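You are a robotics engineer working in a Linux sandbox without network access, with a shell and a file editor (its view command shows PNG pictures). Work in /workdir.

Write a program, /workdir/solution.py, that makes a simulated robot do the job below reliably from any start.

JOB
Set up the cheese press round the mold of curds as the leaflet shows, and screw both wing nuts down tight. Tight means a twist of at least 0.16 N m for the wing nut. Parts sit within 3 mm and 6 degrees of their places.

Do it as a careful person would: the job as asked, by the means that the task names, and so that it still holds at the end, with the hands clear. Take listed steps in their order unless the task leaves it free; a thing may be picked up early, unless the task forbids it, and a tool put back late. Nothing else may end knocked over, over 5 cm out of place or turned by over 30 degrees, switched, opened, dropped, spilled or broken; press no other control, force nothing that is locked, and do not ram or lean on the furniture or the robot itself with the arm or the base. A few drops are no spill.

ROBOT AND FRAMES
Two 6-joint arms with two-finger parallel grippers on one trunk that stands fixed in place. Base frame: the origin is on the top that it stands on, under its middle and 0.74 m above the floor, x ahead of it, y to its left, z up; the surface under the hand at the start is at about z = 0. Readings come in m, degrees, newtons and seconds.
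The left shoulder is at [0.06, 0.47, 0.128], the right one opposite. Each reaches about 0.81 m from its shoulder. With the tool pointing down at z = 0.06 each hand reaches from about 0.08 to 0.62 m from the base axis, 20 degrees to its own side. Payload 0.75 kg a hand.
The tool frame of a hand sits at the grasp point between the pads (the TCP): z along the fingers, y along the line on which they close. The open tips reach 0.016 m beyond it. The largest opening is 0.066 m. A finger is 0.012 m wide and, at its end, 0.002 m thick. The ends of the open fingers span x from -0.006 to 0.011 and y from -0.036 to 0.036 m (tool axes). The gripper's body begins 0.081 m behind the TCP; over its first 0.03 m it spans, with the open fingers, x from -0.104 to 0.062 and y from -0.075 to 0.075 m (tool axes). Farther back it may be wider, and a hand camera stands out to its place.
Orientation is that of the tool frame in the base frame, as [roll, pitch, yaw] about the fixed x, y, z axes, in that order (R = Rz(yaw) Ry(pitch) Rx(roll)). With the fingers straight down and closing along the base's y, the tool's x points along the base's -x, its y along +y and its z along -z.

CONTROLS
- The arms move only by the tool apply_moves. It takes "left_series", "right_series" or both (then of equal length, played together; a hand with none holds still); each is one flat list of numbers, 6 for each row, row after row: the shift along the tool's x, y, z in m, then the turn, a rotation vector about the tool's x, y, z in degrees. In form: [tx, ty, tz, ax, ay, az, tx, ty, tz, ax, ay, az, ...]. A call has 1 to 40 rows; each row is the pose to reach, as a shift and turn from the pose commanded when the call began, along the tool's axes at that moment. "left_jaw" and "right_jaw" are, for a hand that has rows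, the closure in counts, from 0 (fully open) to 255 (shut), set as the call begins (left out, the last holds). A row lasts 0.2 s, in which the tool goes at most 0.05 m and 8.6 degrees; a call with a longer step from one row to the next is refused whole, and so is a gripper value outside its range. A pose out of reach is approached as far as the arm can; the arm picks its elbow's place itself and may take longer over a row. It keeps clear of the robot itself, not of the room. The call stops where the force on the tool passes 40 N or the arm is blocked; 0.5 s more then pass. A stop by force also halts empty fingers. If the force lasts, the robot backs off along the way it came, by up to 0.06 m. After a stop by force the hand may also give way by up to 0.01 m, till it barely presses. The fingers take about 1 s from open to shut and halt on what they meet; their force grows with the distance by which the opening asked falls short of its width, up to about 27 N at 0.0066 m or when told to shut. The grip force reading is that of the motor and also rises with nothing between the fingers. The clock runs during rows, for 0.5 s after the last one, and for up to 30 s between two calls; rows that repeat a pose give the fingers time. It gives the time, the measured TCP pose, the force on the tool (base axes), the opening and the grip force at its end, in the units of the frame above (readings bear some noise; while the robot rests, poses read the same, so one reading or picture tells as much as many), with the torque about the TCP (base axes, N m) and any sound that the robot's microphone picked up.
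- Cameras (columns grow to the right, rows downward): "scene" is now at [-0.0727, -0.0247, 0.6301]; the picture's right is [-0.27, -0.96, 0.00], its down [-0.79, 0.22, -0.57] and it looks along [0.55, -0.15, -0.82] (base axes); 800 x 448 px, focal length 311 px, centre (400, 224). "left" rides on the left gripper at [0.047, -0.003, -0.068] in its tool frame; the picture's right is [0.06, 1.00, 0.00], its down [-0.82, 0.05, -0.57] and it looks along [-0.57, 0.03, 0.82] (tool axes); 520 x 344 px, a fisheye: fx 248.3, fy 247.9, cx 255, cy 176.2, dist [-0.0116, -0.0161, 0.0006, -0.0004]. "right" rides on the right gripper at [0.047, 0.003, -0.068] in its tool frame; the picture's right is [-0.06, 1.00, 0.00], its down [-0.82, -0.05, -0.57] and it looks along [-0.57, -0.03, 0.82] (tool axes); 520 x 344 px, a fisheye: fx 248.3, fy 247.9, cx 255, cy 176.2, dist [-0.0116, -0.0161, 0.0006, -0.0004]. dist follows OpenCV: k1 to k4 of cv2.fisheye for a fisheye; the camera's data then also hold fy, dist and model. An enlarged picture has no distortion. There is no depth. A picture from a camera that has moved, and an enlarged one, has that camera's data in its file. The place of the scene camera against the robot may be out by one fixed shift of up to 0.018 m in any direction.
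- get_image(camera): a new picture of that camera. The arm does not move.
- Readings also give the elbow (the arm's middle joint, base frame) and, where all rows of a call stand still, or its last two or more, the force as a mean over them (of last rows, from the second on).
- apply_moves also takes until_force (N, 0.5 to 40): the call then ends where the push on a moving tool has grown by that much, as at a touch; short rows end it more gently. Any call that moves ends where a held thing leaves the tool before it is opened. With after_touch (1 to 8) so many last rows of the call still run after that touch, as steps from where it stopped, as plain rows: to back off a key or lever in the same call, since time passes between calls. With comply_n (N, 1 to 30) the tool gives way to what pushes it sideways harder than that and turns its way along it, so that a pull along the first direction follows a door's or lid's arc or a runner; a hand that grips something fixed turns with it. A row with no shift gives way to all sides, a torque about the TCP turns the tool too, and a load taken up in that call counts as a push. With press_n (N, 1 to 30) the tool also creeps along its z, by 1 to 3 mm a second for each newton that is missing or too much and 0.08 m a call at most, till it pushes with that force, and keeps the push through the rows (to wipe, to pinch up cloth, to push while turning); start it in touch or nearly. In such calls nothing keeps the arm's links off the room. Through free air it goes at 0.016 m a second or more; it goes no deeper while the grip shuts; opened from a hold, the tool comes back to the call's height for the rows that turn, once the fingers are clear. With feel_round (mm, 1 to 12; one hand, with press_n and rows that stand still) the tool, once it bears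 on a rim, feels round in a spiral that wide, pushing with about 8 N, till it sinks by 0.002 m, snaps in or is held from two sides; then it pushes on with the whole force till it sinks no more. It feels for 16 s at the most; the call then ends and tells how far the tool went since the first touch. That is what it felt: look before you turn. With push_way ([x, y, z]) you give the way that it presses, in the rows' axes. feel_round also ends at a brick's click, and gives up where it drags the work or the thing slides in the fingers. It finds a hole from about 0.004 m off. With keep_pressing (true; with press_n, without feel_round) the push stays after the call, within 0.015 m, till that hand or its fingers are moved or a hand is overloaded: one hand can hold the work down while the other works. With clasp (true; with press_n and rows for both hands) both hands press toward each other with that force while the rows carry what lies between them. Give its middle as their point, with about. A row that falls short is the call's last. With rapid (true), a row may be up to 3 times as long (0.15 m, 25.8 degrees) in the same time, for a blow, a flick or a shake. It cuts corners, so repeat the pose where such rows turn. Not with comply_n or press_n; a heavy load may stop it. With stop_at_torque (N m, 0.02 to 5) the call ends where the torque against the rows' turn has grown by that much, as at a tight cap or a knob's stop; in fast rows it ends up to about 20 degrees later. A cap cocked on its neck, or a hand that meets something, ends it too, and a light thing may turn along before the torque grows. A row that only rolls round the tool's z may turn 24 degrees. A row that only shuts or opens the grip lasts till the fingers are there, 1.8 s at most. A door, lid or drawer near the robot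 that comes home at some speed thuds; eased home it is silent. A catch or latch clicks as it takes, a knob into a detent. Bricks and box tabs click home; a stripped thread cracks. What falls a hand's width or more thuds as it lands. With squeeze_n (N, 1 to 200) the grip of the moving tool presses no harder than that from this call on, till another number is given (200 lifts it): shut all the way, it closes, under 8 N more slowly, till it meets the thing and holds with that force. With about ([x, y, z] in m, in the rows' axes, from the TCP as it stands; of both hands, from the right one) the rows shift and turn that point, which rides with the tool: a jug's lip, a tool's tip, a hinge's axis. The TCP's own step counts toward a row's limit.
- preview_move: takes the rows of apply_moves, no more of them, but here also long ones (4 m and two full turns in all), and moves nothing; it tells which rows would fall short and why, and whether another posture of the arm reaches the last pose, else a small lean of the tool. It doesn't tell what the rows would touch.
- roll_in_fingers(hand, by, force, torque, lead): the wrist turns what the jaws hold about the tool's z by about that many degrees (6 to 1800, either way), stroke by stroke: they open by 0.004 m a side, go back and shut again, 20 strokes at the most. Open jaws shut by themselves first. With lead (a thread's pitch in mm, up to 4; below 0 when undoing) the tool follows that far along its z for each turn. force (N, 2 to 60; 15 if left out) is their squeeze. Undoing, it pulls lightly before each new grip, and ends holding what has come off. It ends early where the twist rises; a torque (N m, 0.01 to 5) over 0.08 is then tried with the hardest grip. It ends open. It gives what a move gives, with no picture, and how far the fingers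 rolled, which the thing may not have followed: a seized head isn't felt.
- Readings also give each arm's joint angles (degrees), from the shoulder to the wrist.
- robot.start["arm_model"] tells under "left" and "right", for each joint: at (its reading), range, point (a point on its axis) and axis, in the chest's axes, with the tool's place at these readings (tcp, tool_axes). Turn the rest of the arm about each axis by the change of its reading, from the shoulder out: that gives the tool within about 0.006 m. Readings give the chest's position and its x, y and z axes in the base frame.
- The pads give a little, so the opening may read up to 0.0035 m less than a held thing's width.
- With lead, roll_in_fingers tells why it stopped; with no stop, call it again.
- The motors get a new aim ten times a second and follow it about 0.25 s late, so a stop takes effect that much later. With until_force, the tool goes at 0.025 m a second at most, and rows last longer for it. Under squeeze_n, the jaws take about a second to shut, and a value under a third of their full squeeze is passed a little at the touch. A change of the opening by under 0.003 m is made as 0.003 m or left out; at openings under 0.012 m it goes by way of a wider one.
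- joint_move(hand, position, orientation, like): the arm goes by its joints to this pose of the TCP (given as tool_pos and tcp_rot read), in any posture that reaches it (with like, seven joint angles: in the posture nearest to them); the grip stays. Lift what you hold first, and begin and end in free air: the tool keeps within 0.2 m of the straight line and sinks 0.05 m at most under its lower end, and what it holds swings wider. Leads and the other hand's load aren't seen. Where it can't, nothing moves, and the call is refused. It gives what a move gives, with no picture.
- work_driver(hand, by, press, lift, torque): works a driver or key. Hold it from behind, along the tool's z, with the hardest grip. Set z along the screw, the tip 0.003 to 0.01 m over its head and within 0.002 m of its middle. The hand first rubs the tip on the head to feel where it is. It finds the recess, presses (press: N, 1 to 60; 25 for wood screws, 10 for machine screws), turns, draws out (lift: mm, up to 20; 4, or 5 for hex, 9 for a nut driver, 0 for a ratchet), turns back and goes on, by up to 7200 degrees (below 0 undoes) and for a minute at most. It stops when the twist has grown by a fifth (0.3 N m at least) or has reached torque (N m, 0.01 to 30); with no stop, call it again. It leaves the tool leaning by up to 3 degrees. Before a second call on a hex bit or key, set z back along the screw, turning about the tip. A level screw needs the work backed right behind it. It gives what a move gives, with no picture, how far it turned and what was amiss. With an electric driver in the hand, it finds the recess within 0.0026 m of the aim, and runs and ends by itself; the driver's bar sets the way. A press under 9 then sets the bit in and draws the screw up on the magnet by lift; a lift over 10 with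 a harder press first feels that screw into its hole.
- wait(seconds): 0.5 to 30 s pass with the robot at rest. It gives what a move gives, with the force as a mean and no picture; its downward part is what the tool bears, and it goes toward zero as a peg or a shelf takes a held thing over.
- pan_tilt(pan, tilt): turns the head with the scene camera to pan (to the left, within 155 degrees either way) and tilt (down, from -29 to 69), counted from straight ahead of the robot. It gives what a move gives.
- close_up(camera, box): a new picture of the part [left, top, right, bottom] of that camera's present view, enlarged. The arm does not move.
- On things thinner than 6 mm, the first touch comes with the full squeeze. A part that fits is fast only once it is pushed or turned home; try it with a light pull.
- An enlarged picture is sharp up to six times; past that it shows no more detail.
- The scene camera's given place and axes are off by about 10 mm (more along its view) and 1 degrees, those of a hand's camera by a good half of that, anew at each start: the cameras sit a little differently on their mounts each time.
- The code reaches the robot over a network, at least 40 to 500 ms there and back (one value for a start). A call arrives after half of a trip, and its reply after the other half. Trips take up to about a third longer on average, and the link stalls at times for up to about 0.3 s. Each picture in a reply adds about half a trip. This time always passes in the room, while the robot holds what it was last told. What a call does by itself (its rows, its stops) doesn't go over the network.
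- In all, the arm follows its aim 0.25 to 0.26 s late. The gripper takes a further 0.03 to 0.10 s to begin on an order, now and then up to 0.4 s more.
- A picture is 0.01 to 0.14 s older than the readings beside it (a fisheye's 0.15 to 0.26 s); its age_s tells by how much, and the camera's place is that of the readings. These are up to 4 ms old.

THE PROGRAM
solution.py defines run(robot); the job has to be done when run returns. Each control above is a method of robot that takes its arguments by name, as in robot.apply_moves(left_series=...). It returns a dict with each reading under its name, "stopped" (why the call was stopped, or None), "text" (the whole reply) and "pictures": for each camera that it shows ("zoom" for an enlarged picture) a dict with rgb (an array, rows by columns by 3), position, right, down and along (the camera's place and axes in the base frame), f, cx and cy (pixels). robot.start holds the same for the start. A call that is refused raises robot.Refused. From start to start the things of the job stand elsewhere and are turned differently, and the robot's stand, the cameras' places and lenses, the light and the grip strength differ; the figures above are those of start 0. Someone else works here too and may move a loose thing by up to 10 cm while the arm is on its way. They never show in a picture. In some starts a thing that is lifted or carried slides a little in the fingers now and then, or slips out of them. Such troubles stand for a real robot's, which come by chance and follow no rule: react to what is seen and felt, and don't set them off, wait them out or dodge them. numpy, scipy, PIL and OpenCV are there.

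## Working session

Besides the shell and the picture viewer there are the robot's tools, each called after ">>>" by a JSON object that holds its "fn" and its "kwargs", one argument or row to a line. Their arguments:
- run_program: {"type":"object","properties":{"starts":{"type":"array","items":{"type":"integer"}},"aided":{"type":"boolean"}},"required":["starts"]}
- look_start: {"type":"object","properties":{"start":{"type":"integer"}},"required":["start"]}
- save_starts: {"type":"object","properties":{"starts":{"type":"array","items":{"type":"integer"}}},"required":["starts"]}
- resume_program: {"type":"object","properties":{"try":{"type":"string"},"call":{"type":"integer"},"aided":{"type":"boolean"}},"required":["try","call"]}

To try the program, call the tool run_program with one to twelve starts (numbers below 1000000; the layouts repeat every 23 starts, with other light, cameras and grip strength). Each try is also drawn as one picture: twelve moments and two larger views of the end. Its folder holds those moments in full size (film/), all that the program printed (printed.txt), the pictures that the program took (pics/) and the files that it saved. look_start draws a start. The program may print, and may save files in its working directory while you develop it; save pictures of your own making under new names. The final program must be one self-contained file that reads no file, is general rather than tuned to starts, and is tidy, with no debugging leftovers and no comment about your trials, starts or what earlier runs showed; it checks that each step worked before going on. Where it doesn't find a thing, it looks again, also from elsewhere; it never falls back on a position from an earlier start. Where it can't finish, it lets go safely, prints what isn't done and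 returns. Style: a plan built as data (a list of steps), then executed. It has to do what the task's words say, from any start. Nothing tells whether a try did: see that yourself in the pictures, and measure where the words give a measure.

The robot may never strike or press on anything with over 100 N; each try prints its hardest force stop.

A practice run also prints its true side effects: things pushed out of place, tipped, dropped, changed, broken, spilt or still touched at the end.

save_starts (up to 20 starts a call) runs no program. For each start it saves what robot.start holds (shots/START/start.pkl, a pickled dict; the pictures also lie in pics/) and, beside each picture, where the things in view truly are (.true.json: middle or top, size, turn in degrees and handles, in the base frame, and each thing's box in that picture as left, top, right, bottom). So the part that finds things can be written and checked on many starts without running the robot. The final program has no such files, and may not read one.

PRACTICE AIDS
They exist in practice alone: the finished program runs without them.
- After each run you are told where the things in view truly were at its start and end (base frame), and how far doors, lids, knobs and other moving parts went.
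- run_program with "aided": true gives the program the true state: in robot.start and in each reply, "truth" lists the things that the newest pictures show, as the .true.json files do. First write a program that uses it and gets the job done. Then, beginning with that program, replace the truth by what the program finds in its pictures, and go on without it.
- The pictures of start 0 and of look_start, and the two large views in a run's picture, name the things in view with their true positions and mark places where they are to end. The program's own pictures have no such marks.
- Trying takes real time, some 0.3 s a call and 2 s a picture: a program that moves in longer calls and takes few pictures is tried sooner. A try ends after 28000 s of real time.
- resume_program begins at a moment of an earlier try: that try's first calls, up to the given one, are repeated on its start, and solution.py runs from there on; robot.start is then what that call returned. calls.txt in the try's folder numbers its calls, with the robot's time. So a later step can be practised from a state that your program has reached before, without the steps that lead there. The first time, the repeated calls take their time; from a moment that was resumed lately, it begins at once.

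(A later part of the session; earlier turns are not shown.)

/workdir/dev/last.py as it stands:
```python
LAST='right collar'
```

View /workdir/dev/sheet.png

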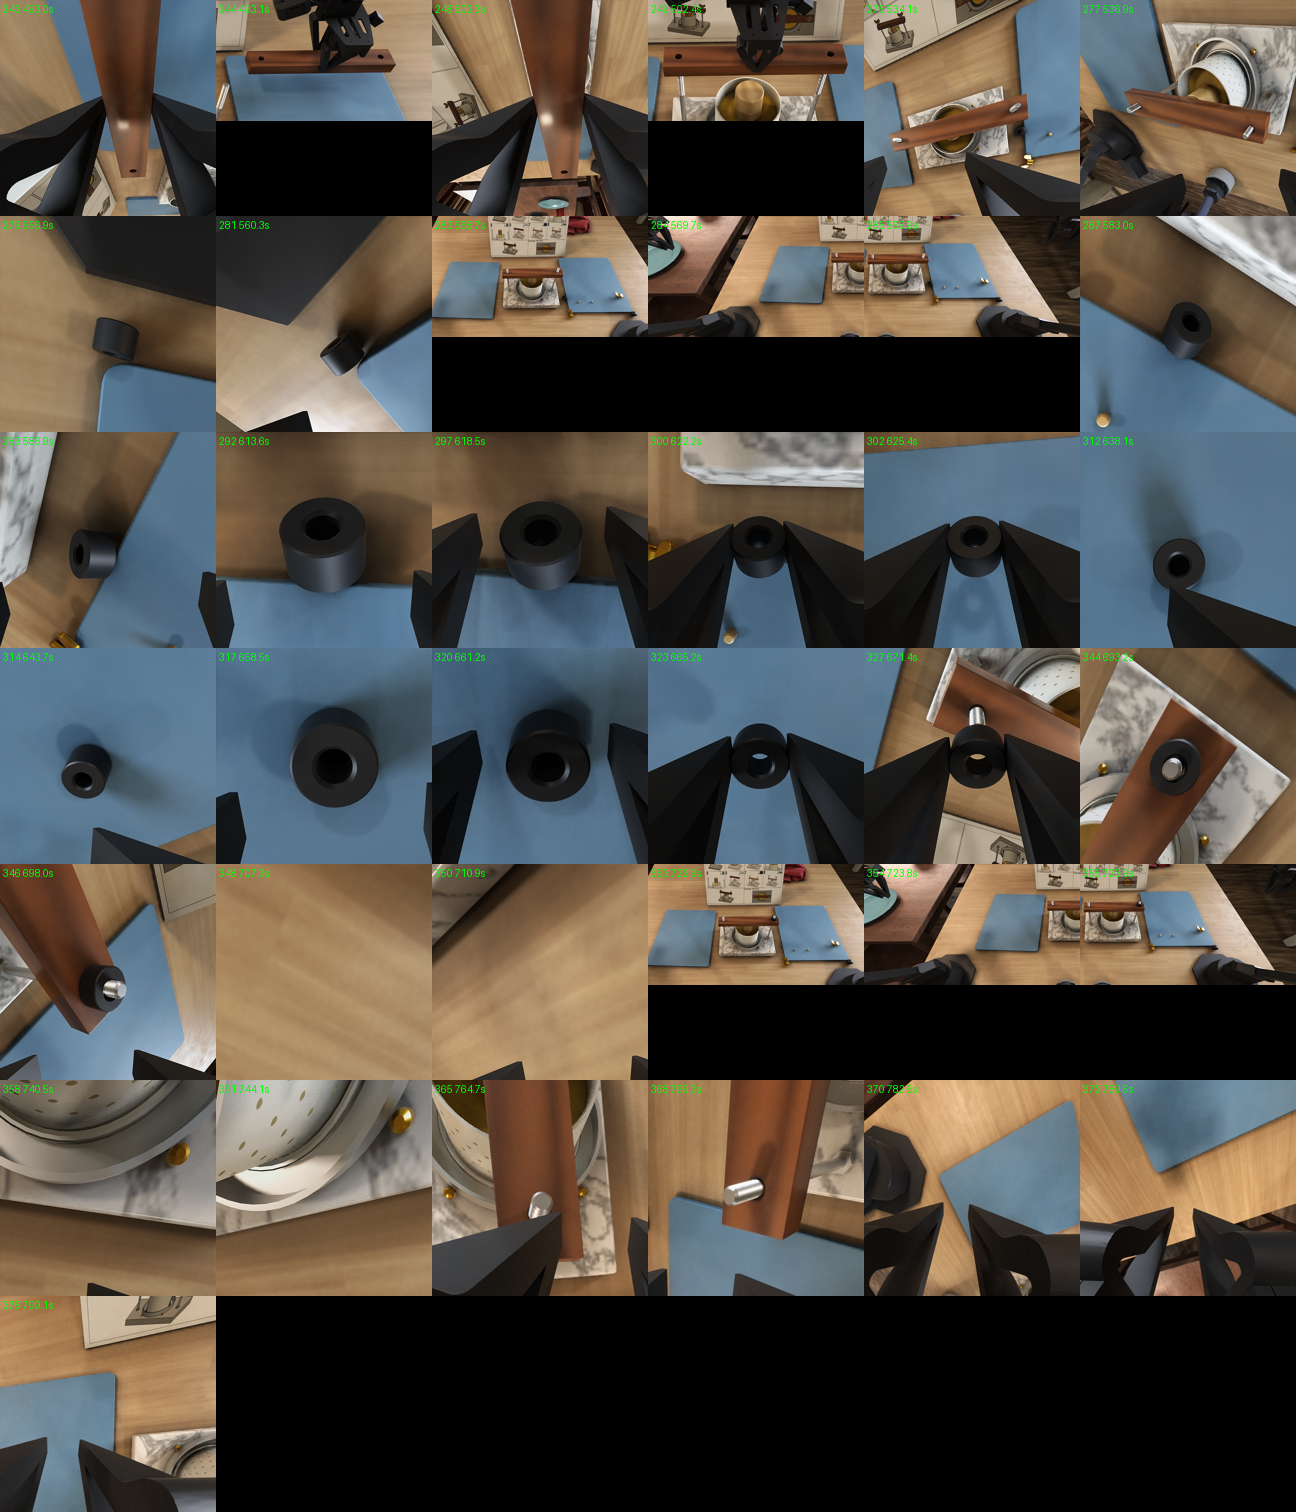

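```bash
cd /workdir; cat src/e_motion.py; cat src/k_plan.py
```

```text
# ---------------------------------------------------------------- ways through the room

ROW_SHIFT, ROW_TURN = 0.035, 7 * DEG
STANDOFF = 0.04
JOINT_COST = np.array([1.0, 1.0, 1.0, 0.3, 0.4, 0.15])


def hand_balls(gap, load=None):
    """Balls (x, y, z, radius) that fill the gripper and its load, in the tool's frame."""
    fine = fingers(gap).skin(3 * MM)
    points = [fingers(gap).skin(12 * MM), fine[fine[:, 2] > 6 * MM]] + ([load.skin(12 * MM)] if load else [])
    return np.concatenate([PALM, np.pad(np.concatenate(points), ((0, 0), (0, 1)))])


def clearance(arm, q, balls, obstacles):
    """How far the arm stays from the obstacles, for each row of joint angles."""
    elbow, _, tool = arm.frames(q)
    forearm = carry(elbow, np.linspace(0.06, 0.26, 6)[:, None] * [1, 0, 0])
    centres = np.concatenate([carry(tool, balls[:, :3]), forearm], -2)
    radii = np.concatenate([balls[:, 3], np.full(6, 0.04)])
    return np.min([(body.distance(centres, 0.08) - radii).min(-1) for body in obstacles], 0)


def joint_line(arm, a, b, step=ROW_SHIFT, turn_step=ROW_TURN):
    """Rows from joint angles a to b, none of which moves the tool by more than a step."""
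    tools = arm.forward(np.linspace(a, b, 21))
    moves = difference(inverse(tools[:-1]) @ tools[1:], np.eye(4))
    rows = 20 * max(np.linalg.norm(moves[:, :3], axis=1).max() / step,
                    np.linalg.norm(moves[:, 3:], axis=1).max() / turn_step)
    return np.linspace(a, b, int(rows) + 2)[1:]


def foot_room(arm, q, balls):
    """About how far the hand stays from the zone round the arm's foot that the robot keeps it out of."""
    return clearance(arm.given, q, balls, [FOOT_ZONE.at(arm.given.shoulder)])


def raised(arm, T, height):
    """A tool pose raised by a height: straight up or, near the arm's foot, slanting away from that."""
    away = (T - arm.shoulder)[:2, 3]
    return shift(*unit(away) * height / 2 * (np.linalg.norm(away) < 0.17), height) @ T


def admitted(arm, T, gap):
    """Whether the robot lets the hand, opened to a gap, come down to a pose near the arm's foot."""
    if foot_room(arm, arm.solve(T), hand_balls(gap)) > 0.02:
        return True
    if abs(arm.gap - gap) > 3 * MM:
        arm.set_gap(gap)
    T = shift(*3 * MM * unit((arm.shoulder - T)[:2, 3])) @ T
    way = arm.solve(np.array([shift(0.06, 0, 0.1) @ T, T @ shift(z=-STANDOFF), T, raised(arm, T, STANDOFF)]))
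    way = way[np.isfinite(way).all(1)]
    rows = arm.rows([*joint_line(arm, arm.q, way[0], 0.1, 20 * DEG), *way[1:]])
    return "robot's body" not in arm.robot.preview_move(**{arm.side + '_series': rows.ravel().tolist()})['text']


def detours(arm, ends):
    """Joint angles beside the line between two ends, drawn back and up, with the tool's lean kept."""
    lifts = shift(*np.transpose(corners((0, -0.08, -0.15), [0], (0.02, 0.06, 0.11, 0.17))))
    steps = np.array([[waist * arm.outward, shoulder, elbow, 0, -shoulder - elbow, 0] for waist, shoulder, elbow
                      in corners((0, 18), (0, -7, -15, -28, -45), (-15, 0, 15, 35))]) * DEG
    vias = (np.linspace(*ends, 3)[:, None] + steps).reshape(-1, 6)
    vias[:, 4] = np.minimum(vias[:, 4], arm.limits[4, 1] - 4 * DEG)
    vias = np.concatenate([vias, arm.solve(lifts[:, None] @ arm.forward(ends)).reshape(-1, 6)])
    return vias[arm.leeway(vias) > 3 * DEG]


def route(arm, goal, balls, obstacles, margin, widening, allowed):
    """The corners of the shortest way to joint angles that keeps a margin round the obstacles, if there is one.

    Where an end has less room than that, the room has to widen with each step away from it.
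    """
    def room(q):
        return np.minimum(clearance(arm, q, balls, obstacles), foot_room(arm, q, balls))

    def blocked(i, j):
        q = joint_line(arm, stops[i], stops[j], 12 * MM, 6 * DEG)
        if allowed and not allowed(arm.forward(q)).all():
            return True
        gone = np.arange(1, len(q) + 1)
        wanted = np.minimum(margin, np.minimum(needed[i] + widening * gone, needed[j] + widening * (len(q) - gone)))
        return any(np.any(room(q[k::4]) < wanted[k::4]) for k in (2, 0, 1, 3) if k < len(q))

    ends = np.array([arm.q, goal])
    vias = detours(arm, ends)
    if allowed:
        vias = vias[allowed(arm.forward(vias))]
    stops = np.concatenate([ends, vias[room(vias) > margin + 5 * MM]])
    needed = np.minimum(room(stops) - 2 * MM, margin)
    costs = np.linalg.norm((stops[:, None] - stops) * JOINT_COST, axis=-1) + 0.1
    clear = set()
    for _ in range(400):
        before = dijkstra(costs, indices=0, return_predecessors=True)[1]
        if before[1] < 0:
            break
        way = [1]
        while way[0]:
            way.insert(0, before[way[0]])
        for i, j in zip(way, way[1:]):
            if (i, j) not in clear and blocked(i, j):
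                costs[i, j] = np.inf
                costs[[i, j]] *= 1.05
                break
            clear.add((i, j))
        else:
            return list(stops[way[1:]])
    return None


def follow(arm, goal, step=ROW_SHIFT, **options):
    """Moves straight by the joints, starting gently, and comes to rest. Returns why it was stopped, if it was."""
    line = joint_line(arm, arm.q, goal, step)
    rows = np.concatenate([[(arm.q + line[0]) / 2], line, [goal]])
    for part in np.array_split(rows, 1 + len(rows) // 40):
        stopped = arm.send(part, **options)
        if stopped:
            return stopped
    return None


def straight(arm, T, step=10 * MM):
    """Rows of joint angles that take the tool along a straight line to a pose, or None if the arm cannot."""
    start = arm.T
    whole = difference(T, start)
    rows = 1 + int(max(np.linalg.norm(whole[:3]) / step, np.linalg.norm(whole[3:]) / (4 * DEG)))
    path = arm.solve(np.array([nudged(start, whole * share) for share in np.linspace(0, 1, rows + 1)[1:]]))
    return path if np.abs(np.diff([arm.q, *path], axis=0)).max() < 45 * DEG else None


def slide(arm, T, step=10 * MM, **options):
    """Takes the tool along a straight line to a pose near by."""
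    path = straight(arm, T, step)
    if path is None:
        raise Setback(f'the {arm.side} arm cannot reach there')
    stopped = arm.send(np.concatenate([path, path[-1:]]), **options)
    if stopped:
        raise Setback(f'the {arm.side} arm was stopped: {stopped}')


def rise_by(arm, height, step=10 * MM):
    """Raises the tool by a height, or by as much of it as the arm can."""
    for rise in np.arange(height, 5 * MM, -0.01):
        T = raised(arm, arm.T, rise)
        if arm.leeway(arm.solve(T)) > 0.5 * DEG and straight(arm, T) is not None:
            slide(arm, T, step)
            return


def align(arm, T, points, tolerance):
    """Corrects the tool's pose till some points that ride with it are where that pose would have them."""
    def miss():
        return np.linalg.norm((carry(T, points) - carry(arm.T, points)) * [1, 1, 0.5], axis=-1).max()

    for attempt in range(6):
        if miss() < tolerance:
            return
        slide(arm, T)
        force = np.linalg.norm(arm.force)
        if (attempt or force > 22) and miss() > (6 * MM if force < 15 else 3 * MM if force < 22 else tolerance):
            raise Setback(f'the {arm.side} hand is held back')


def viewpoints(arm, aim, distance, obstacles, margin, chance, size=1500):
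    """Joint angles, drawn by chance, from which the hand's camera looks down on a point."""
    draw = chance.uniform
    tools = (turn('z', draw(-np.pi, np.pi, size)) @ turn('y', np.pi + draw(0, 50 * DEG, size))
             @ turn('z', draw(-np.pi, np.pi, size)))
    sights = distance * draw(0.8, 1.2, (size, 1)) * unit(draw([-0.25, -0.6, 1], [0.25, -0.25, 1], (size, 3)))
    tools[:, :3, 3] = aim - np.einsum('nij,nj->ni', tools[:, :3, :3], carry(arm.mount, sights))
    q = arm.solve(tools)
    q = q[(arm.leeway(q) > 8 * DEG) & (unit((tools @ arm.mount)[:, :3, 3] - aim)[:, 2] > 0.7)]
    balls = hand_balls(OPENING)
    return q[(clearance(arm, q, balls, obstacles) > margin) & (foot_room(arm, q, balls) > 0.02)]


# ---------------------------------------------------------------- mounting a part

SPOTS = [(0.14, 0.0)] + [(x, y * side) for side in (-1, 1) for x, y in (
    (0.14, 0.04), (0.14, 0.08), (0.15, 0.13), (0.27, 0.27), (0.38, 0.3), (0.3, 0.37), (0.37, 0.41))]


def seat(bench, step):
    """The place where a step's part is to rest. The stack is kept to the press's axis as far as its play allows."""
    base = bench.mounted[step.base] if step.base else BOARD.at(bench.press)
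    threaded = step.kind == 'nut'
    level = ROD_TOP if threaded else base.T[2, 3] + step.rest
    middle = (base.T + 2 * bench.press) / 3 if step.rod is None else bench.press @ shift(y=step.rod * ROD_SIDE)
    mouth = base.T[2, 3] + step.mouth if step.rod is None else ROD_TOP
    highest = max(base.skin(0.02)[:, 2].max(), mouth)
    poses = shift(*middle[:2, 3], level) @ turn('z', heading(bench.press) + np.pi / 2) @ np.array(
        TWO_WAYS if step.kind == 'bar' else ROUND)
    if threaded:
        wrist = bench.arms[step.rod < 0].solve(poses @ KINDS['nut'].grips[0].T)[:, 5]
        poses = poses[np.abs(wrist + 90 * DEG) < 45 * DEG]
    return Place(poses, highest - level + 0.015, mouth - level, step.give, threaded)


def seated(body, place, step):
    """Whether an upright body rests in the place of a step, which may have rocked up or down by its sway."""
    misses = np.array([body.at(T).leads for T in place.poses]) - body.leads
    return (tilt(body.T) < 4.5 * DEG + step.sway / ROD_SIDE
            and np.abs(misses[0, :, 2].mean()) < place.give + step.sway + 2.5 * MM
            and np.linalg.norm(misses[..., :2], axis=-1).max(-1).min() < (1.5 if step.rod is None else 2.2) * MM)


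def serves(arm, T):
    """Whether an arm reaches a pose from straight above."""
    return np.isfinite(strain(arm, T @ np.array(turns([180], 90)), STANDOFF).min())


def rests(bench, body, attitudes, spots):
    """Poses in which a part may be laid down at those of some spots that are level and free."""
    others = [STAND, *(thing for thing in bench.things(body) if thing.solids is not BOARD.solids)]
    size, poses = np.linalg.norm(body.half), []
    laid = [T @ shift(*-body.middle) for T in attitudes]
    laid = [shift(z=-body.at(T).skin(2 * MM)[:, 2].min()) @ T for T in laid]
    for spot in np.array(spots):
        levels = {bench.level(spot + (size + 8 * MM) * T[:2, 0]) for T in turns([0], 45)}
        middle = np.array([*spot, max(levels)])
        if len(levels) == 1 and min(other.distance(middle[None], 0.2)[0] for other in others) > size + 0.01:
            poses += [shift(*middle) @ T for T in laid]
    return np.array(poses).reshape(-1, 4, 4)


def toward_arm(bench, poses):
    """Those of some lying poses whose top points to the shoulder of an arm that reaches them."""
    chosen = np.zeros(len(poses), bool)
    for arm in bench.arms:
        ways = (arm.shoulder - poses)[:, :2, 3]
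        chosen |= ((unit(ways) * poses[:, :2, 2]).sum(1) > np.cos(25 * DEG)) & (np.linalg.norm(ways, axis=1) < 0.5)
    return poses[chosen]


def tipped(bench, body):
    """Poses in which a part may be let go, tipped half over about its length, where it lies or at a free spot."""
    others, poses = [STAND, *(thing for thing in bench.things(body) if thing.solids is not BOARD.solids)], []
    spots = [body.centre[:2], *itertools.product((0.3, 0.38, 0.46), (-0.42, -0.34, 0.34, 0.42))]
    for spot, angle in itertools.product(spots, (-45 * DEG, 45 * DEG)):
        T = shift(*spot) @ pose(body.T[:3, :3]) @ turn('x', angle) @ shift(*-body.middle)
        skin = body.at(T).skin(0.02)
        T = shift(z=max(map(bench.level, skin)) - skin[:, 2].min()) @ T
        if min(other.distance(body.at(T).skin(0.01)).min() for other in others) > 0.025:
            poses.append(T)
    return np.array(poses)


def next_move(bench, body, place):
    """The move that brings a part to its place, or else stands it up near that, lays it better or shifts it."""
    kind, grips = kind_of(body), kind_of(body).turning or kind_of(body).grips
    arms = [arm for arm in bench.arms if serves(arm, shift(z=0.01) @ place.poses[0])] or bench.arms
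    handy = [spot for spot in SPOTS if any(serves(arm, shift(*spot)) for arm in arms)]
    move = best_move(bench, kind.grips, body, place)
    if not move and kind.shape is BAR:
        move = best_move(bench, BAR_EDGES, body, Place(tipped(bench, body)))
    move = move or best_move(bench, grips, body, Place(rests(bench, body, turns(kind.settling, 15), handy)))
    if kind.turning and (not move or (move.place is not place and move.cost > 6)):
        grips = grips + dearer(makeshifts(body), 5)
        lying = toward_arm(bench, rests(bench, body, turns([90, -90], 15), SPOTS))
        move = best_move(bench, grips, body, Place(lying)) or move
    move = move or best_move(bench, grips, body, Place(rests(bench, body, ROUND @ pose(body.T[:3, :3]), SPOTS)))
    if not move:
        bench.reject(body)
        raise Setback('no grip is free')
    return move


def mount(bench, step):
    """Puts a part in its place, and makes sure that it rests there."""
    for _ in range(8):
        body = bench.locate(step.kind, seat(bench, step).poses[0])
        place = seat(bench, step)
        if seated(body, place, step):
            bench.mounted[step.name] = squared(body, body.T[2, 3] if place.give else place.poses[0, 2, 3])
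            bench.forget(body)
            return
        move = next_move(bench, body, place)
        bench.failed_grips.append(move.body.T @ move.grip.T)
        take(bench, move, body)
        insert(bench, move.arm)
        let_go(bench, move.arm)
        bench.failed_grips.pop()
    raise Setback('the part does not stay in its place')


# ---------------------------------------------------------------- screwing the nuts down

PITCH = 1.25 * MM
HUB = KINDS['nut'].grips[0]._replace(opening=56 * MM)
LAST_ROLL = 170 * DEG
# The twist (N m) that the wrist has to read: the 0.16 asked, with ample room for the friction of its joint.
TIGHT = 0.4


def over_hub(arm, nut):
    """The tool pose on a nut's hub, across its wings, from which the wrist has half a turn to go."""
    tools = nut.T @ np.array(TWO_WAYS) @ HUB.T
    return tools[np.abs(arm.solve(tools)[:, 5] + 80 * DEG).argmin()]


def find_nut(bench, arm, name):
    """Measures where a nut on its rod stands under the open hand, and how it is turned."""
    nut, others = bench.mounted[name], bench.things(bench.mounted[name])
    views, spread = [arm.look(surroundings(nut, 0.015))], np.array([1.5, 1.5, 0.5, 0.2, 0.2, 10])
    starts = [fitted(nut.at(nut.T @ T), views, spread, (3, 2, 1), others, nut.T) for T in turns([0], 12, yaw_range=180)]
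    start = max(starts, key=lambda body: edge_support(body, views, others))
    support, seen = best_fit(start, views, spread, others, start.T)
    if support < 0.4:
        raise Setback(f'the {name} is not seen on its rod')
    bench.mounted[name] = squared(seen, nut.T[2, 3])
    return over_hub(arm, bench.mounted[name])


def reach_nut(bench, arm, name):
    """Brings the open hand down round a nut on its rod."""
    bench.park(but=arm)
    arm.set_gap(HUB.opening)
    bench.travel(arm, arm.solve(shift(z=STANDOFF) @ over_hub(arm, bench.mounted[name])))
    tool = find_nut(bench, arm, name)
    arm.roll(arm.solve(tool)[5] - arm.q[5])
    align(arm, shift(z=STANDOFF) @ tool, FINGER_TIPS, 2 * MM)
    slide(arm, tool)


def half_turn(bench, arm, name, step):
    """Takes a nut by its hub and gives it half a turn, in steps. Returns the twist at which it halted, if it did."""
    back = arm.solve(over_hub(arm, bench.mounted[name]))[5] - arm.q[5]
    if abs(back) > 10 * DEG:
        arm.roll(back)
    align(arm, find_nut(bench, arm, name), FINGER_TIPS, 1.0 * MM)
    arm.set_gap(0)
    if abs(arm.gap - HUB.width + 1.5 * MM) > 3 * MM:
        raise Setback(f'the fingers missed the {name}')
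    nut, before, twist = bench.mounted[name], arm.q[5], 0.0
    if arm.roll(min(np.pi, LAST_ROLL - before), step, stop_at_torque=0.18):
        last = min(arm.q[5] + 45 * DEG, LAST_ROLL)
        while twist < TIGHT and arm.q[5] < last and not arm.roll(2.5 * DEG):
            twist = arm.twist
    turned = arm.q[5] - before
    bench.mounted[name] = nut.at(nut.T @ shift(z=-PITCH * turned / (2 * np.pi)) @ turn('z', -turned))
    arm.send(arm.q[None], free=False)
    arm.set_gap(HUB.opening)
    return twist


def screw(bench, step):
    """Turns a nut down till it is a gap above its collar or, with no gap, till it is tight on it."""
    arm, collar = bench.arms[step.rod < 0], bench.mounted[step.collar]

    def gap():
        return bench.mounted[step.nut].T[2, 3] - collar.T[2, 3] - 2 * collar.middle[2]

    reach_nut(bench, arm, step.nut)
    for _ in range(30):
        twist = half_turn(bench, arm, step.nut, 22 * DEG if gap() > 1.5 * MM else 8 * DEG)
        if twist > TIGHT or gap() < (step.gap or -3 * MM):
            break
    slide(arm, shift(z=STANDOFF) @ arm.T)
    if not step.gap:
        find_nut(bench, arm, step.nut)
        nut = bench.inspect(bench.mounted[step.nut])
        if nut and tilt(nut.T) < 10 * DEG:
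            bench.mounted[step.nut] = squared(nut, nut.T[2, 3])
        if twist < TIGHT or abs(gap()) > 3.5 * MM:
            raise Setback(f'the {step.nut} is not tight on its collar')
        print(f'The {step.nut} bore a twist of {twist:.2f} N m.')


# ---------------------------------------------------------------- the job

Mount = collections.namedtuple('Mount', 'name kind base rest mouth rod give sway', defaults=(None, None, 0.0, 0.0))
Screw = collections.namedtuple('Screw', 'name nut collar rod gap')
Look = collections.namedtuple('Look', 'name method')
ACTIONS = {Look: lambda bench, step: step.method(bench), Mount: mount, Screw: screw}
PLAN = [
    Look('calibrating the arms', Bench.calibrate),
    Look('finding the parts', Bench.survey),
    Mount('drip pan', 'pan', None, SLAB[2], SLAB[2] + 14 * MM),
    Mount('mold', 'mold', 'drip pan', 4 * MM, 10 * MM),
    Mount('follower', 'follower', 'mold', 52 * MM, 85 * MM, give=10 * MM),
    Mount('pusher', 'pusher', 'follower', 10 * MM, 32 * MM, give=8 * MM),
    Mount('cross bar', 'bar', 'pusher', 50 * MM, rod=0, give=2 * MM),
    Mount('right collar', 'collar', 'cross bar', 20 * MM, rod=-1, sway=8 * MM),
    Mount('left collar', 'collar', 'cross bar', 20 * MM, rod=1, sway=8 * MM),
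    Mount('right wing nut', 'nut', 'right collar', None, rod=-1, give=5 * MM),
    Mount('left wing nut', 'nut', 'left collar', None, rod=1, give=5 * MM),
    Screw('running the left wing nut down', 'left wing nut', 'left collar', 1, 1.2 * MM),
    Screw('tightening the right wing nut', 'right wing nut', 'right collar', -1, None),
    Screw('tightening the left wing nut', 'left wing nut', 'left collar', 1, None),
]
TRIES = 12


def clear_hands(bench):
    """Sets down what the hands hold and raises them well above everything."""
    for arm in bench.arms:
        if arm.load:
            put_back(bench, arm)
        elif arm.grips:
            arm.set_gap(arm.gap + 14 * MM)
        with contextlib.suppress(Setback):
            rise_by(arm, 0.26 - arm.T[2, 3])


def recover(bench):
    """Frees the hands after a setback and looks at everything anew."""
    clear_hands(bench)
    if bench.boards:
        bench.survey()


def finish(bench):
    clear_hands(bench)
    bench.park()


def persist(bench, name, action):
    """Tries an action again and again till it works. Returns whether it did."""
    for attempt in range(TRIES):
        try:
            if attempt:
                recover(bench)
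            action()
            return True
        except (Setback, ValueError, bench.robot.Refused) as setback:
            print(f'Setback with {name}: {setback}')
    return False


def run(robot):
    bench, steps = Bench(robot), list(PLAN)
    while steps and persist(bench, steps[0].name, lambda: ACTIONS[type(steps[0])](bench, steps[0])):
        steps.pop(0)
    persist(bench, 'clearing the hands', lambda: finish(bench))
    print('Not done: ' + ', '.join(step.name for step in steps) if steps else 'The press is set up and tight.')
```

```bash
cd /workdir; cat dev/trace.py dev/aid.py dev/build.py; cat /tmp/last.py; cat src/c_shape.py | sed -n 1,140p
```

```text
# ---- dev tracing
import os
_T=dict(n=0,views=[],b=None,F=None)
def _calls(): return len(_T['b'].robot.log)-1 if _T['b'] else 0
_tf=open('trace.txt','w')
def _say(*a): print(f'[{_calls()}]',*a,file=_tf,flush=True)
_print=print
def print(*a,**k): _print(*a,**k) if k or not str(a[0]).startswith('Setback') else None
def _kind(body): return next((k for k,v in KINDS.items() if v.shape.solids is body.solids),'?')
def _truth(body):
    for n,k,r in _T['b'].robot.log[::-1][:3]:
        if r.get('truth'):
            c=[carry(_T.setdefault('F0',frame_of(_T['b'])),t['centre'])-body.centre for t in r['truth'] if _kind(body) in t['name']]
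            if c: return 'err '+str(-min(c,key=np.linalg.norm)/MM)
    return ''
def _pic(tag,view,bodies,others=()):
    im=view.raw.copy()
    for b,col in [(b,(0,255,0)) for b in bodies]:
        P,_=b.outline(view.eye,7/view.scale(b.centre),[o for o in (*others,*view.screens) if o.solids is not b.solids])
        for u in view.project(P):
            if abs(u).max()<5000: cv2.circle(im,tuple(np.round(u*16).astype(int).tolist()),14,col,-1,cv2.LINE_AA,4)
    _T['n']+=1; cv2.imwrite(f"v{_T['n']:03d}_{_calls()}_{tag}.jpg",im[...,::-1])
def _pk(b): return (_kind(b) if _kind(b)!='?' else next((k for k in('PRESS','BOARD','PEGS','HAND') if globals()[k].solids is b.solids),'fingers'),b.T,b.half)
def _keep(tag,views,body,others,**k):
    _T['views'].append(dict(tag=tag,call=_calls(),body=_pk(body),others=[_pk(o) for o in others],truth=_T['b'].robot.log[-1][2].get('truth'),F=frame_of(_T['b']),
        views=[(dict(jpg=cv2.imencode('.jpg',v.raw,[1,97])[1],f=v.f,cx=v.centre[0]+.5,cy=v.centre[1]+.5),v.T,[_pk(o) for o in v.screens],v.white) for v in views],**k))
def _wrap(holder,name):
    def deco(f):
        old=holder[name] if isinstance(holder,dict) else getattr(holder,name)
        new=lambda *a,**k:f(old,*a,**k)
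        holder.__setitem__(name,new) if isinstance(holder,dict) else setattr(holder,name,new)
    return deco
G=globals()
@_wrap(Bench,'__init__')
def _(old,s,r):
    _T['b']=s
    if 'STATE' not in G: old(s,r)
    else: s.robot=r
    if 'STATE' in G:
        restored(r,s)
        while PLAN[0].name!=FROM: PLAN.pop(0)
    if 'LAST' in G:
        while PLAN[-1].name!=LAST: PLAN.pop()
@_wrap(Arm,'look')
def _(old,s,p): _T['arm']=s; _T['view']=old(s,p); return _T['view']
@_wrap(Setback,'__init__')
def _(old,s,*a): old(s,*a); _say('SETBACK',*a,[f.name for f in traceback.extract_stack()[-9:-2] if f.name not in('_','<lambda>')])
@_wrap(Bench,'find_loose')
def _(old,s,names,views):
    t=_time.process_time(); r=old(s,names,views); _say('found',len(views),'views',round(_time.process_time()-t),'s',{k:[(b.centre/MM).round().astype(int).tolist() for b in v] for k,v in s.loose.items() if v and k in names})
    if _T.setdefault('sv',0) or len(views)>2:
        for v in views: _pic('survey',v,sum(s.loose.values(),[]))
    _T['sv']+=1
@_wrap(Bench,'follow_press')
def _(old,s):
    p=s.press; _T.setdefault('F0',frame_of(s)); old(s)
    if p is not s.press: _say('PRESS MOVED',difference(s.press,p)/UNITS)
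@_wrap(G,'adjust_arm')
def _(old,arm,press,sights):
    r=old(arm,press,sights)
    if len(sights)>=9: _say('calib',arm.side,len(sights),f'{r:.2f}',arm.offsets/DEG)
    return r
@_wrap(G,'recognised')
def _(old,kind,views,guess,others):
    s,b=old(kind,views,guess,others); _say(' seen',_kind(b),f'{s:.2f}',b.centre/MM,f'tilt {tilt(b.T)/DEG:.1f} roll {np.arcsin(b.T[2,0])/DEG:.0f}',_truth(b))
    for v in views: _pic('seen_'+_kind(b),v,[b],others)
    _keep('seen',views,guess,others,result=b.T); return s,b
@_wrap(G,'best_fit')
def _(old,body,views,spread,others,P):
    s,b=old(body,views,spread,others,P)
    if spread[0]==3.5: return s,b
    if _T['arm'].load or s<0.6: _say('  held',_kind(b),f'{s:.2f}',(difference(inverse(P)@b.T@inverse(body.T)@P,np.eye(4))/UNITS).round(1),f'gap {_T["arm"].gap/MM:.1f}',_truth(b))
    for view in views: _pic('held_'+_kind(b),view,[b],others)
    _keep('held',views,body,others,result=b.T,tool=P,held=True); return s,b
@_wrap(G,'check_unmoved')
def _(old,bench,arm,body,guess):
    try: old(bench,arm,body,guess)
    except Setback: _pic('moved_'+_kind(body),_T['view'],[body],bench.things(guess)); _say('  ',_truth(body)); raise
    finally: _keep('unmoved',[_T['view']],body,bench.things(guess),tool=arm.T)
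@_wrap(G,'best_move')
def _(old,bench,grips,body,place):
    t=_time.process_time(); m=old(bench,grips,body,place); t=round(_time.process_time()-t,1)
    if not m: _say(' no move',t); return m
    ln=lambda T:round(np.arccos(np.clip(-T[2,2],-1,1))/DEG)
    _say(' move',m.arm.side,f'cost {m.cost:.2f} width {m.grip.width/MM:.0f} open {m.grip.opening/MM:.0f} gripcost {m.grip.cost:.2f} lean',ln(m.body.T@m.grip.T),ln(m.goal@m.grip.T),'to',m.goal[:3,3]/MM,round(tilt(m.goal)/DEG),t,'s','G:'+('scoop' if m.grip.sink else 'tips' if m.grip.width>.02 else 'wing' if abs(carry(m.grip.T,[0,0,TIP])[0])>.009 else 'hub') if _kind(body)=='nut' else ''); return m
@_wrap(G,'lower')
def _(old,arm,start,level,*a):
    p=(arm.T@arm.load.T)[:3,3]; h=old(arm,start,level,*a); _say('  lowered',(p/MM).round(1),'->',((arm.T@arm.load.T)[:3,3]/MM).round(1),f'left {h/MM:.1f}',arm.readings[arm.side+'_ft_force'],_truth(arm.carried()[0])); return h
@_wrap(G,'start_thread')
def _(old,arm):
    z=arm.T[2,3]; r=old(arm); _say('  thread',r,f'dz {(arm.T[2,3]-z)/MM:.1f}',arm.force,f'gap {arm.gap/MM:.1f}',_truth(arm.carried()[0])); return r
@_wrap(G,'half_turn')
def _(old,bench,arm,name,*a):
    c=_calls(); r=old(bench,arm,name,*a); L=[x[2] for x in bench.robot.log[c:] if 'stop_at_torque' in x[1]][-1]
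    if L['stopped'] or np.linalg.norm(L[arm.side+'_ft_force'])>12: _say('  turn',arm.side,f'twist {r:.2f} z {bench.mounted[name].T[2,3]/MM:.1f} calls {_calls()-c}',L[arm.side+'_ft_force'],_truth(bench.mounted[name]),(L['stopped'] or '')[:60])
    return r
@_wrap(G,'align')
def _(old,arm,T,points,tol,*a):
    c=_calls(); r=old(arm,T,points,tol,*a)
    if _calls()-c>5: _say('  align',_calls()-c,'calls',(difference(arm.T,T)/UNITS).round(1))
    return r
def checkpoint(bench,name):
    _say('STEP',name,'t',max(a.readings['clock'] for a in bench.arms))
    def arm(a):
        d={k:v for k,v in a.__dict__.items() if k not in('robot','readings','given','friction','load','lens','move')}
        d['lens']={**a.lens,'rgb':a.lens['rgb'].shape}
        return d,copy.deepcopy(a.friction.__dict__),(a.given.shoulder,a.given.links),a.load and _pk(a.load)
    o=bench.overview
    if not o: return
    rest={k:v for k,v in bench.__dict__.items() if k not in('mistaken','robot','arms','overview','boards','loose','mounted','leaflet')}
    _T.setdefault('states',{})[name]=pickle.dumps(dict(calls=_calls()+_T.get('before',0),rest=rest,leaflet=bench.leaflet.T,over=(o.T,o.f,o.centre,o.size,o.white),boards=[_pk(b) for b in bench.boards],
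        loose={k:[b.T for b in v] for k,v in bench.loose.items()},mounted={k:_pk(b) for k,b in bench.mounted.items()},arms=[arm(a) for a in bench.arms]))
def _unpk(p): return (KINDS[p[0]].shape if p[0] in KINDS else G[p[0]]).at(p[1])
def restored(robot,b):
    import base64
    S=pickle.loads(base64.b64decode(STATE));  b.mistaken=[]; b.__dict__.update(S['rest']); r=robot.wait(seconds=0.5); _T['before']=S['calls']
    b.leaflet=LEAFLET.at(S.get('leaflet',b.press@shift(0.24)))
    o=b.overview=View.__new__(View); o.T,o.f,o.centre,o.size,o.white=S['over']; o.screens=()
    b.boards=[_unpk(p) for p in S['boards']]; b.loose={k:[KINDS[k].shape.at(T) for T in v] for k,v in S['loose'].items()}; b.mounted={k:_unpk(p) for k,p in S['mounted'].items()}; b.arms=[]
    for d,f,g,l in S['arms']:
        a=Arm.__new__(Arm); a.__dict__.update(d); a.robot,a.readings,a.given,a.friction,a.load=robot,r,Linkage(*g),Friction(),l and _unpk(l)
        a.move=None; a.friction.__dict__.update(f); a.lens['rgb']=np.zeros(a.lens['rgb']); b.arms.append(a)
    return b
@_wrap(G,'persist')
def _(old,bench,name,action):
    checkpoint(bench,name); return old(bench,name,action)
@_wrap(Rec,'save')
def _(old,s):
    old(s); pickle.dump(_T['views'],open('views.pkl','wb')); pickle.dump(_T.get('states'),open('states.pkl','wb')); print('cpu',round(_time.process_time()))
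U6=np.array([MM]*3+[DEG]*3)
def truth_of(b,r=None):
    r=r or b.robot.get_image(camera='scene')
    return r['truth']
def frame_of(b):
    cy=round(b.press[1,3]/0.05)*0.05
    return b.press@shift(-0.305,-cy)
def keep(views,name='views.pkl'):
    pickle.dump([(tag,dict(rgb=v.raw,f=v.f,cx=v.centre[0]+.5,cy=v.centre[1]+.5),v.T,hand) for tag,v,hand in views],open(name,'wb'))
_vi=View.__init__
def _init(s,p,T,*a): _vi(s,p,T,*a); s.raw=np.asarray(p['rgb'],np.uint8)
View.__init__=_init
import sys,glob
def source(): return ''.join(open(f).read() for f in sorted(glob.glob('/workdir/src/*.py')))
if __name__=='__main__':
    s=source()
    if len(sys.argv)>1:
        s=s.replace('def run(robot)','def main(robot)')+open('/workdir/dev/rec.py').read()
        for f in sys.argv[1:]:
            if ':' in f:
                import pickle,base64
                run,name=f.split(':'); st=pickle.load(open(f'/workdir/runs/{run}/states.pkl','rb'))[name]; print('resume at call',pickle.loads(st)['calls'])
                s+=f'\nSTATE={base64.b64encode(st)!r}\nFROM={name!r}\n'
            elif f!='rec': s+='\n'+open(f).read()
    open('/workdir/solution.py','w').write(s); compile(s,'solution.py','exec'); print(len(s.splitlines()),'lines')
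LAST='cross bar'


# ---------------------------------------------------------------- shapes

def outside(a, b):
    """The signed distance from a solid, given those from two square-meeting bounds of it."""
    return np.hypot(np.maximum(a, 0), np.maximum(b, 0)) + np.minimum(np.maximum(a, b), 0)


def line(a, b, spacing):
    """Points along a line, and their tangents."""
    a, b = np.asarray(a, float), np.asarray(b, float)
    count = max(1, int(np.linalg.norm(b - a) / spacing))
    return a + (b - a) * (np.arange(count)[:, None] + 0.5) / count, np.tile(unit(b - a), (count, 1))


def joined(pieces):
    return tuple(np.concatenate(column) for column in zip(*pieces))


class Tube:
    """An upright cylinder, with a bore if inner is not zero."""

    def __init__(self, inner, outer, bottom, top, at=(0, 0)):
        self.inner, self.outer, self.bottom, self.top = inner, outer, bottom, top
        self.at = np.array([*at, 0.0])

    def distance(self, points):
        radius = np.hypot(points[..., 0] - self.at[0], points[..., 1] - self.at[1])
        sideways = np.maximum(radius - self.outer, self.inner - radius if self.inner else -np.inf)
        return outside(sideways, np.maximum(self.bottom - points[..., 2], points[..., 2] - self.top))

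    def circle(self, radius, z, spacing):
        angles = np.linspace(0, 2 * np.pi, max(12, int(2 * np.pi * radius / spacing)), endpoint=False)
        spokes = np.stack([np.cos(angles), np.sin(angles), 0 * angles], -1)
        return self.at + radius * spokes + z * UP, np.cross(UP, spokes)

    def outline(self, eye, spacing):
        pieces = [self.circle(radius, z, spacing)
                  for radius in (self.inner, self.outer) if radius for z in (self.bottom, self.top)]
        toward = (eye - self.at) * [1, 1, 0]
        cosine = self.outer / max(np.linalg.norm(toward), 1e-9)
        for side in (-1, 1) if cosine < 1 else ():
            spoke = cosine * unit(toward) + side * np.sqrt(1 - cosine ** 2) * np.cross(UP, unit(toward))
            foot = self.at + self.outer * spoke
            pieces.append(line(foot + self.bottom * UP, foot + self.top * UP, spacing))
        return joined(pieces)

    def skin(self, spacing):
        levels = np.linspace(self.bottom, self.top, 2 + int((self.top - self.bottom) / spacing))
        return np.concatenate([self.circle(self.outer, z, spacing)[0] for z in levels])


class Hull:
    """The convex solid round some corners, grown by a radius that rounds its edges."""

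    def __init__(self, corners, rounding=0.0):
        hull = ConvexHull(corners)
        self.rounding, self.planes = rounding, np.unique(hull.equations.round(7), axis=0)
        self.edges = [(hull.points[np.delete(hull.simplices[i], k)], hull.equations[[i, j], :3])
                      for i, others in enumerate(hull.neighbors) for k, j in enumerate(others)
                      if i < j and hull.equations[i, :3] @ hull.equations[j, :3] < 0.98]

    def distance(self, points):
        heights = points @ self.planes[:, :3].T + self.planes[:, 3]
        if self.rounding:
            return np.linalg.norm(np.maximum(heights, 0), axis=-1) + np.minimum(heights.max(-1), 0) - self.rounding
        return heights.max(-1)

    def outline(self, eye, spacing):
        pieces = []
        for ends, normals in self.edges:
            fronts = normals @ (eye - ends[0]) > 0
            if fronts[0] != fronts[1] or (fronts[0] and not self.rounding):
                aside = unit(np.cross(ends[1] - ends[0], eye - ends[0]))
                pieces.append(line(*(ends + self.rounding * aside * np.sign(aside @ normals.sum(0))), spacing))
        return joined(pieces)

    def skin(self, spacing):
        grown = [ends + self.rounding * normals.sum(0) for ends, normals in self.edges]
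        return np.concatenate([line(*ends, spacing)[0] for ends in grown] + [np.unique(np.vstack(grown), axis=0)])


def corners(xs, ys, zs):
    return list(itertools.product(xs, ys, zs))


def block(length, width, bottom, top, rounding=0.0):
    xs, ys = np.outer([length / 2 - rounding, width / 2 - rounding], [-1, 1])
    return Hull(corners(xs, ys, (bottom + rounding, top - rounding)), rounding)


class Body:
    """Solids at a pose. Marks are solids that add edges but no bulk, such as holes."""

    def __init__(self, solids, marks=()):
        self.solids, self.marks, self.T = solids, marks, np.eye(4)
        self.rims = [solid.skin(0.01) for solid in solids]
        skin = np.concatenate(self.rims)
        self.middle, self.half = (skin.max(0) + skin.min(0)) / 2, np.ptp(skin, axis=0) / 2

    def at(self, T):
        moved = copy.copy(self)
        moved.T = T
        return moved

    @property
    def centre(self):
        return carry(self.T, self.middle)

    @property
    def leads(self):
        """The points that have to hit their marks when the body is put in its place."""
        return carry(self.T, [mark.at for mark in self.marks] or [np.zeros(3)])

    def distance(self, points, exact_within=0.05):
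        local = (points - self.T[:3, 3]) @ self.T[:3, :3]
        distance = (np.abs(local - self.middle) - self.half).max(-1)
        near = distance < exact_within
        if near.any():
            distance[near] = np.min([solid.distance(local[near]) for solid in self.solids], 0)
        return distance

    def skin(self, spacing):
        return carry(self.T, np.concatenate([solid.skin(spacing) for solid in self.solids]))

    def outline(self, eye, spacing, others=()):
        """Points and tangents of the edges that can be seen from the eye."""
        local_eye = carry(inverse(self.T), eye)
        points, tangents = joined([s.outline(local_eye, spacing) for s in (*self.solids, *self.marks)])
        points, tangents = carry(self.T, points), tangents @ self.T[:3, :3].T
        seen = ~hidden(points, eye, [self], -0.15 * MM)
        seen[seen] = ~hidden(points[seen], eye, others, 0.0)
        return points[seen], tangents[seen]


def hidden(points, eye, bodies, margin):
    """Which of the points have one of the bodies between themselves and the eye."""
    rays, length = unit(eye - points), np.linalg.norm(eye - points, axis=-1)
    gone, blocked = np.full(len(points), 0.4 * MM), np.zeros(len(points), bool)
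```

```bash
cd /workdir; echo "LAST='left collar'; TRIES=2" > /tmp/last.py; python3 dev/build.py dev/aid.py dev/trace.py /tmp/last.py
```

```text
2128 lines
```

>>> {"fn": "run_program", "kwargs": {
  "starts": [690021]
}}

```text
start 690021: the program ran to its end; ended at 1000 s after 520 calls; force stops 0; side effects: none; picture: runs/049_start690021/film.png
truly, at the start (base frame, m): drip pan middle [0.19, 0.244, 0.021], turned 180.0 degrees; cheese mold middle [0.445, 0.308, 0.053], turned 133.0 degrees; follower disc middle [0.376, -0.323, 0.026], turned 12.0 degrees; pusher block middle [0.395, -0.487, 0.035], turned 144.0 degrees; cross bar middle [0.466, -0.359, 0.02], turned -90.0 degrees; thrust collar middle [0.191, -0.494, 0.01], turned 85.0 degrees; thrust collar middle [0.272, -0.21, 0.012], turned -116.0 degrees; wing nut middle [0.191, -0.219, 0.009], turned 167.0 degrees; wing nut middle [0.281, -0.459, 0.019], turned 83.0 degrees; cheese press base middle [0.305, -0.05, 0.095], turned -90.0 degrees; blue peg board middle [0.366, -0.359, 0.009], turned -90.0 degrees; blue cutting board middle [0.343, 0.254, 0.005], turned -92.0 degrees; cheese press leaflet middle [0.645, -0.05, 0.133], turned -90.0 degrees
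truly, at the end (base frame, m): drip pan middle [0.305, -0.049, 0.044], turned 177.0 degrees; cheese mold middle [0.306, -0.048, 0.079], turned 83.0 degrees; follower disc middle [0.305, -0.049, 0.105], turned 67.0 degrees; pusher block middle [0.306, -0.049, 0.124], turned -144.0 degrees; cross bar middle [0.305, -0.05, 0.159], turned -90.0 degrees; thrust collar middle [0.305, 0.05, 0.176], turned -116.0 degrees; thrust collar middle [0.305, -0.15, 0.176], turned -81.0 degrees; wing nut middle [0.191, -0.219, 0.009], turned 167.0 degrees; wing nut middle [0.281, -0.462, 0.019], turned 83.0 degrees; blue peg board middle [0.366, -0.359, 0.009], turned -90.0 degrees; blue cutting board middle [0.343, 0.254, 0.005], turned -92.0 degrees
The press is set up and tight.
cpu 277
```

```bash
cd /workdir; cp /tmp/solution_final2.py solution.py; grep -n -A14 "STEP right collar" runs/049_start690021/trace.txt; grep -n -A20 "STEP left collar" runs/049_start690021/trace.txt; ls runs/049_start690021 | grep seen_collar
```

```text
87:[383] STEP right collar t 731.5
88-[389]  seen collar 0.79 [ 279.27 -227.3    11.25] tilt 38.6 roll -13 
89-[389]  no move 4.2
90-[389]  move right cost 2.84 width 22 open 36 gripcost 0.20 lean 30 37 to [ 370.   -413.5    14.76] 30 8.6 s 
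91-[397]   held collar 0.83 [ 1.6 -0.6 -1.3  2.8 -2.9  1.6] gap 20.1 
92-[399]   held collar 0.78 [ 0.8  0.  -0.4  0.1 -2.6  0.4] gap 20.1 
93-[405]   align 6 calls [-0.4 -0.6 -0.2  0.1 -0.1  0.1]
94-[408]   lowered [ 369.6 -414.1   18.6] -> [ 369.6 -413.1   16.4] left 1.6 [-4.7, -2.8, 14.8] 
95-[415]  seen collar 0.85 [ 370.71 -413.97   17.07] tilt 4.0 roll -4 
96-[415]  move right cost 1.41 width 22 open 36 gripcost 0.40 lean 4 0 to [ 311.99 -167.1   168.6 ] 0 3.6 s 
97-[423]   held collar 0.78 [ 0.1  0.3 -0.2 -0.4 -0.  -0.1] gap 20.8 
98-[427]   held collar 0.82 [ 1.3  0.1 -0.1  0.2 -4.1  0. ] gap 20.8 
99-[438]   lowered [ 312.3 -167.5  195.7] -> [ 312.4 -166.7  167.8] left -0.8 [1.7, 3.2, -0.1] 
100-[445]  seen collar 0.87 [ 312.43 -167.    176.44] tilt 0.3 roll 0 
101-[445] STEP left collar t 851.4
101:[445] STEP left collar t 851.4
102-[449]  seen collar 0.74 [ 198.77 -512.89   11.05] tilt 92.1 roll 1 
103-[449]  no move 0.0
104-[452]  move right cost 3.24 width 22 open 36 gripcost 0.40 lean 27 37 to [150.91 126.62   4.76] 30 1.6 s 
105-[461]   held collar 0.82 [ 0.8 -0.3  0.3  1.6  1.7  0.5] gap 20.1 
106-[467]   held collar 0.85 [ 1.3  0.  -0.2 -0.1 -4.3 -0.2] gap 20.1 
107-[475]   lowered [151.  126.5   7.8] -> [151.5 127.2   5.4] left 0.6 [0.9, 2.6, 9.8] 
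108-[484]  seen collar 0.90 [153.54 124.18   8.  ] tilt 0.2 roll 0 
109-[484]  move left cost 1.40 width 22 open 36 gripcost 0.40 lean 0 0 to [311.95  32.9  168.6 ] 0 3.9 s 
110-[492]   held collar 0.79 [ 0.2  0.9  0.4  0.  -0.1 -0.1] gap 20.1 
111-[496]   held collar 0.86 [ 0.   0.1  0.1  0.5 -0.1 -0.1] gap 20.1 
112-[502]   align 6 calls [-0.7  0.1 -1.1  0.2  0.   0.1]
113-[512]   lowered [311.2  33.1 193.9] -> [311.8  33.3 167.2] left -1.4 [5.5, -9.6, 2.8] 
114-[519]  seen collar 0.85 [312.2   32.38 174.11] tilt 1.7 roll -1 
115-[519] STEP clearing the hands t 988.3
v070_389_seen_collar.jpg
v071_389_seen_collar.jpg
v074_415_seen_collar.jpg
v075_415_seen_collar.jpg
v078_445_seen_collar.jpg
v079_445_seen_collar.jpg
v080_449_seen_collar.jpg
v081_449_seen_collar.jpg
v084_484_seen_collar.jpg
v085_484_seen_collar.jpg
v088_519_seen_collar.jpg
v089_519_seen_collar.jpg
```

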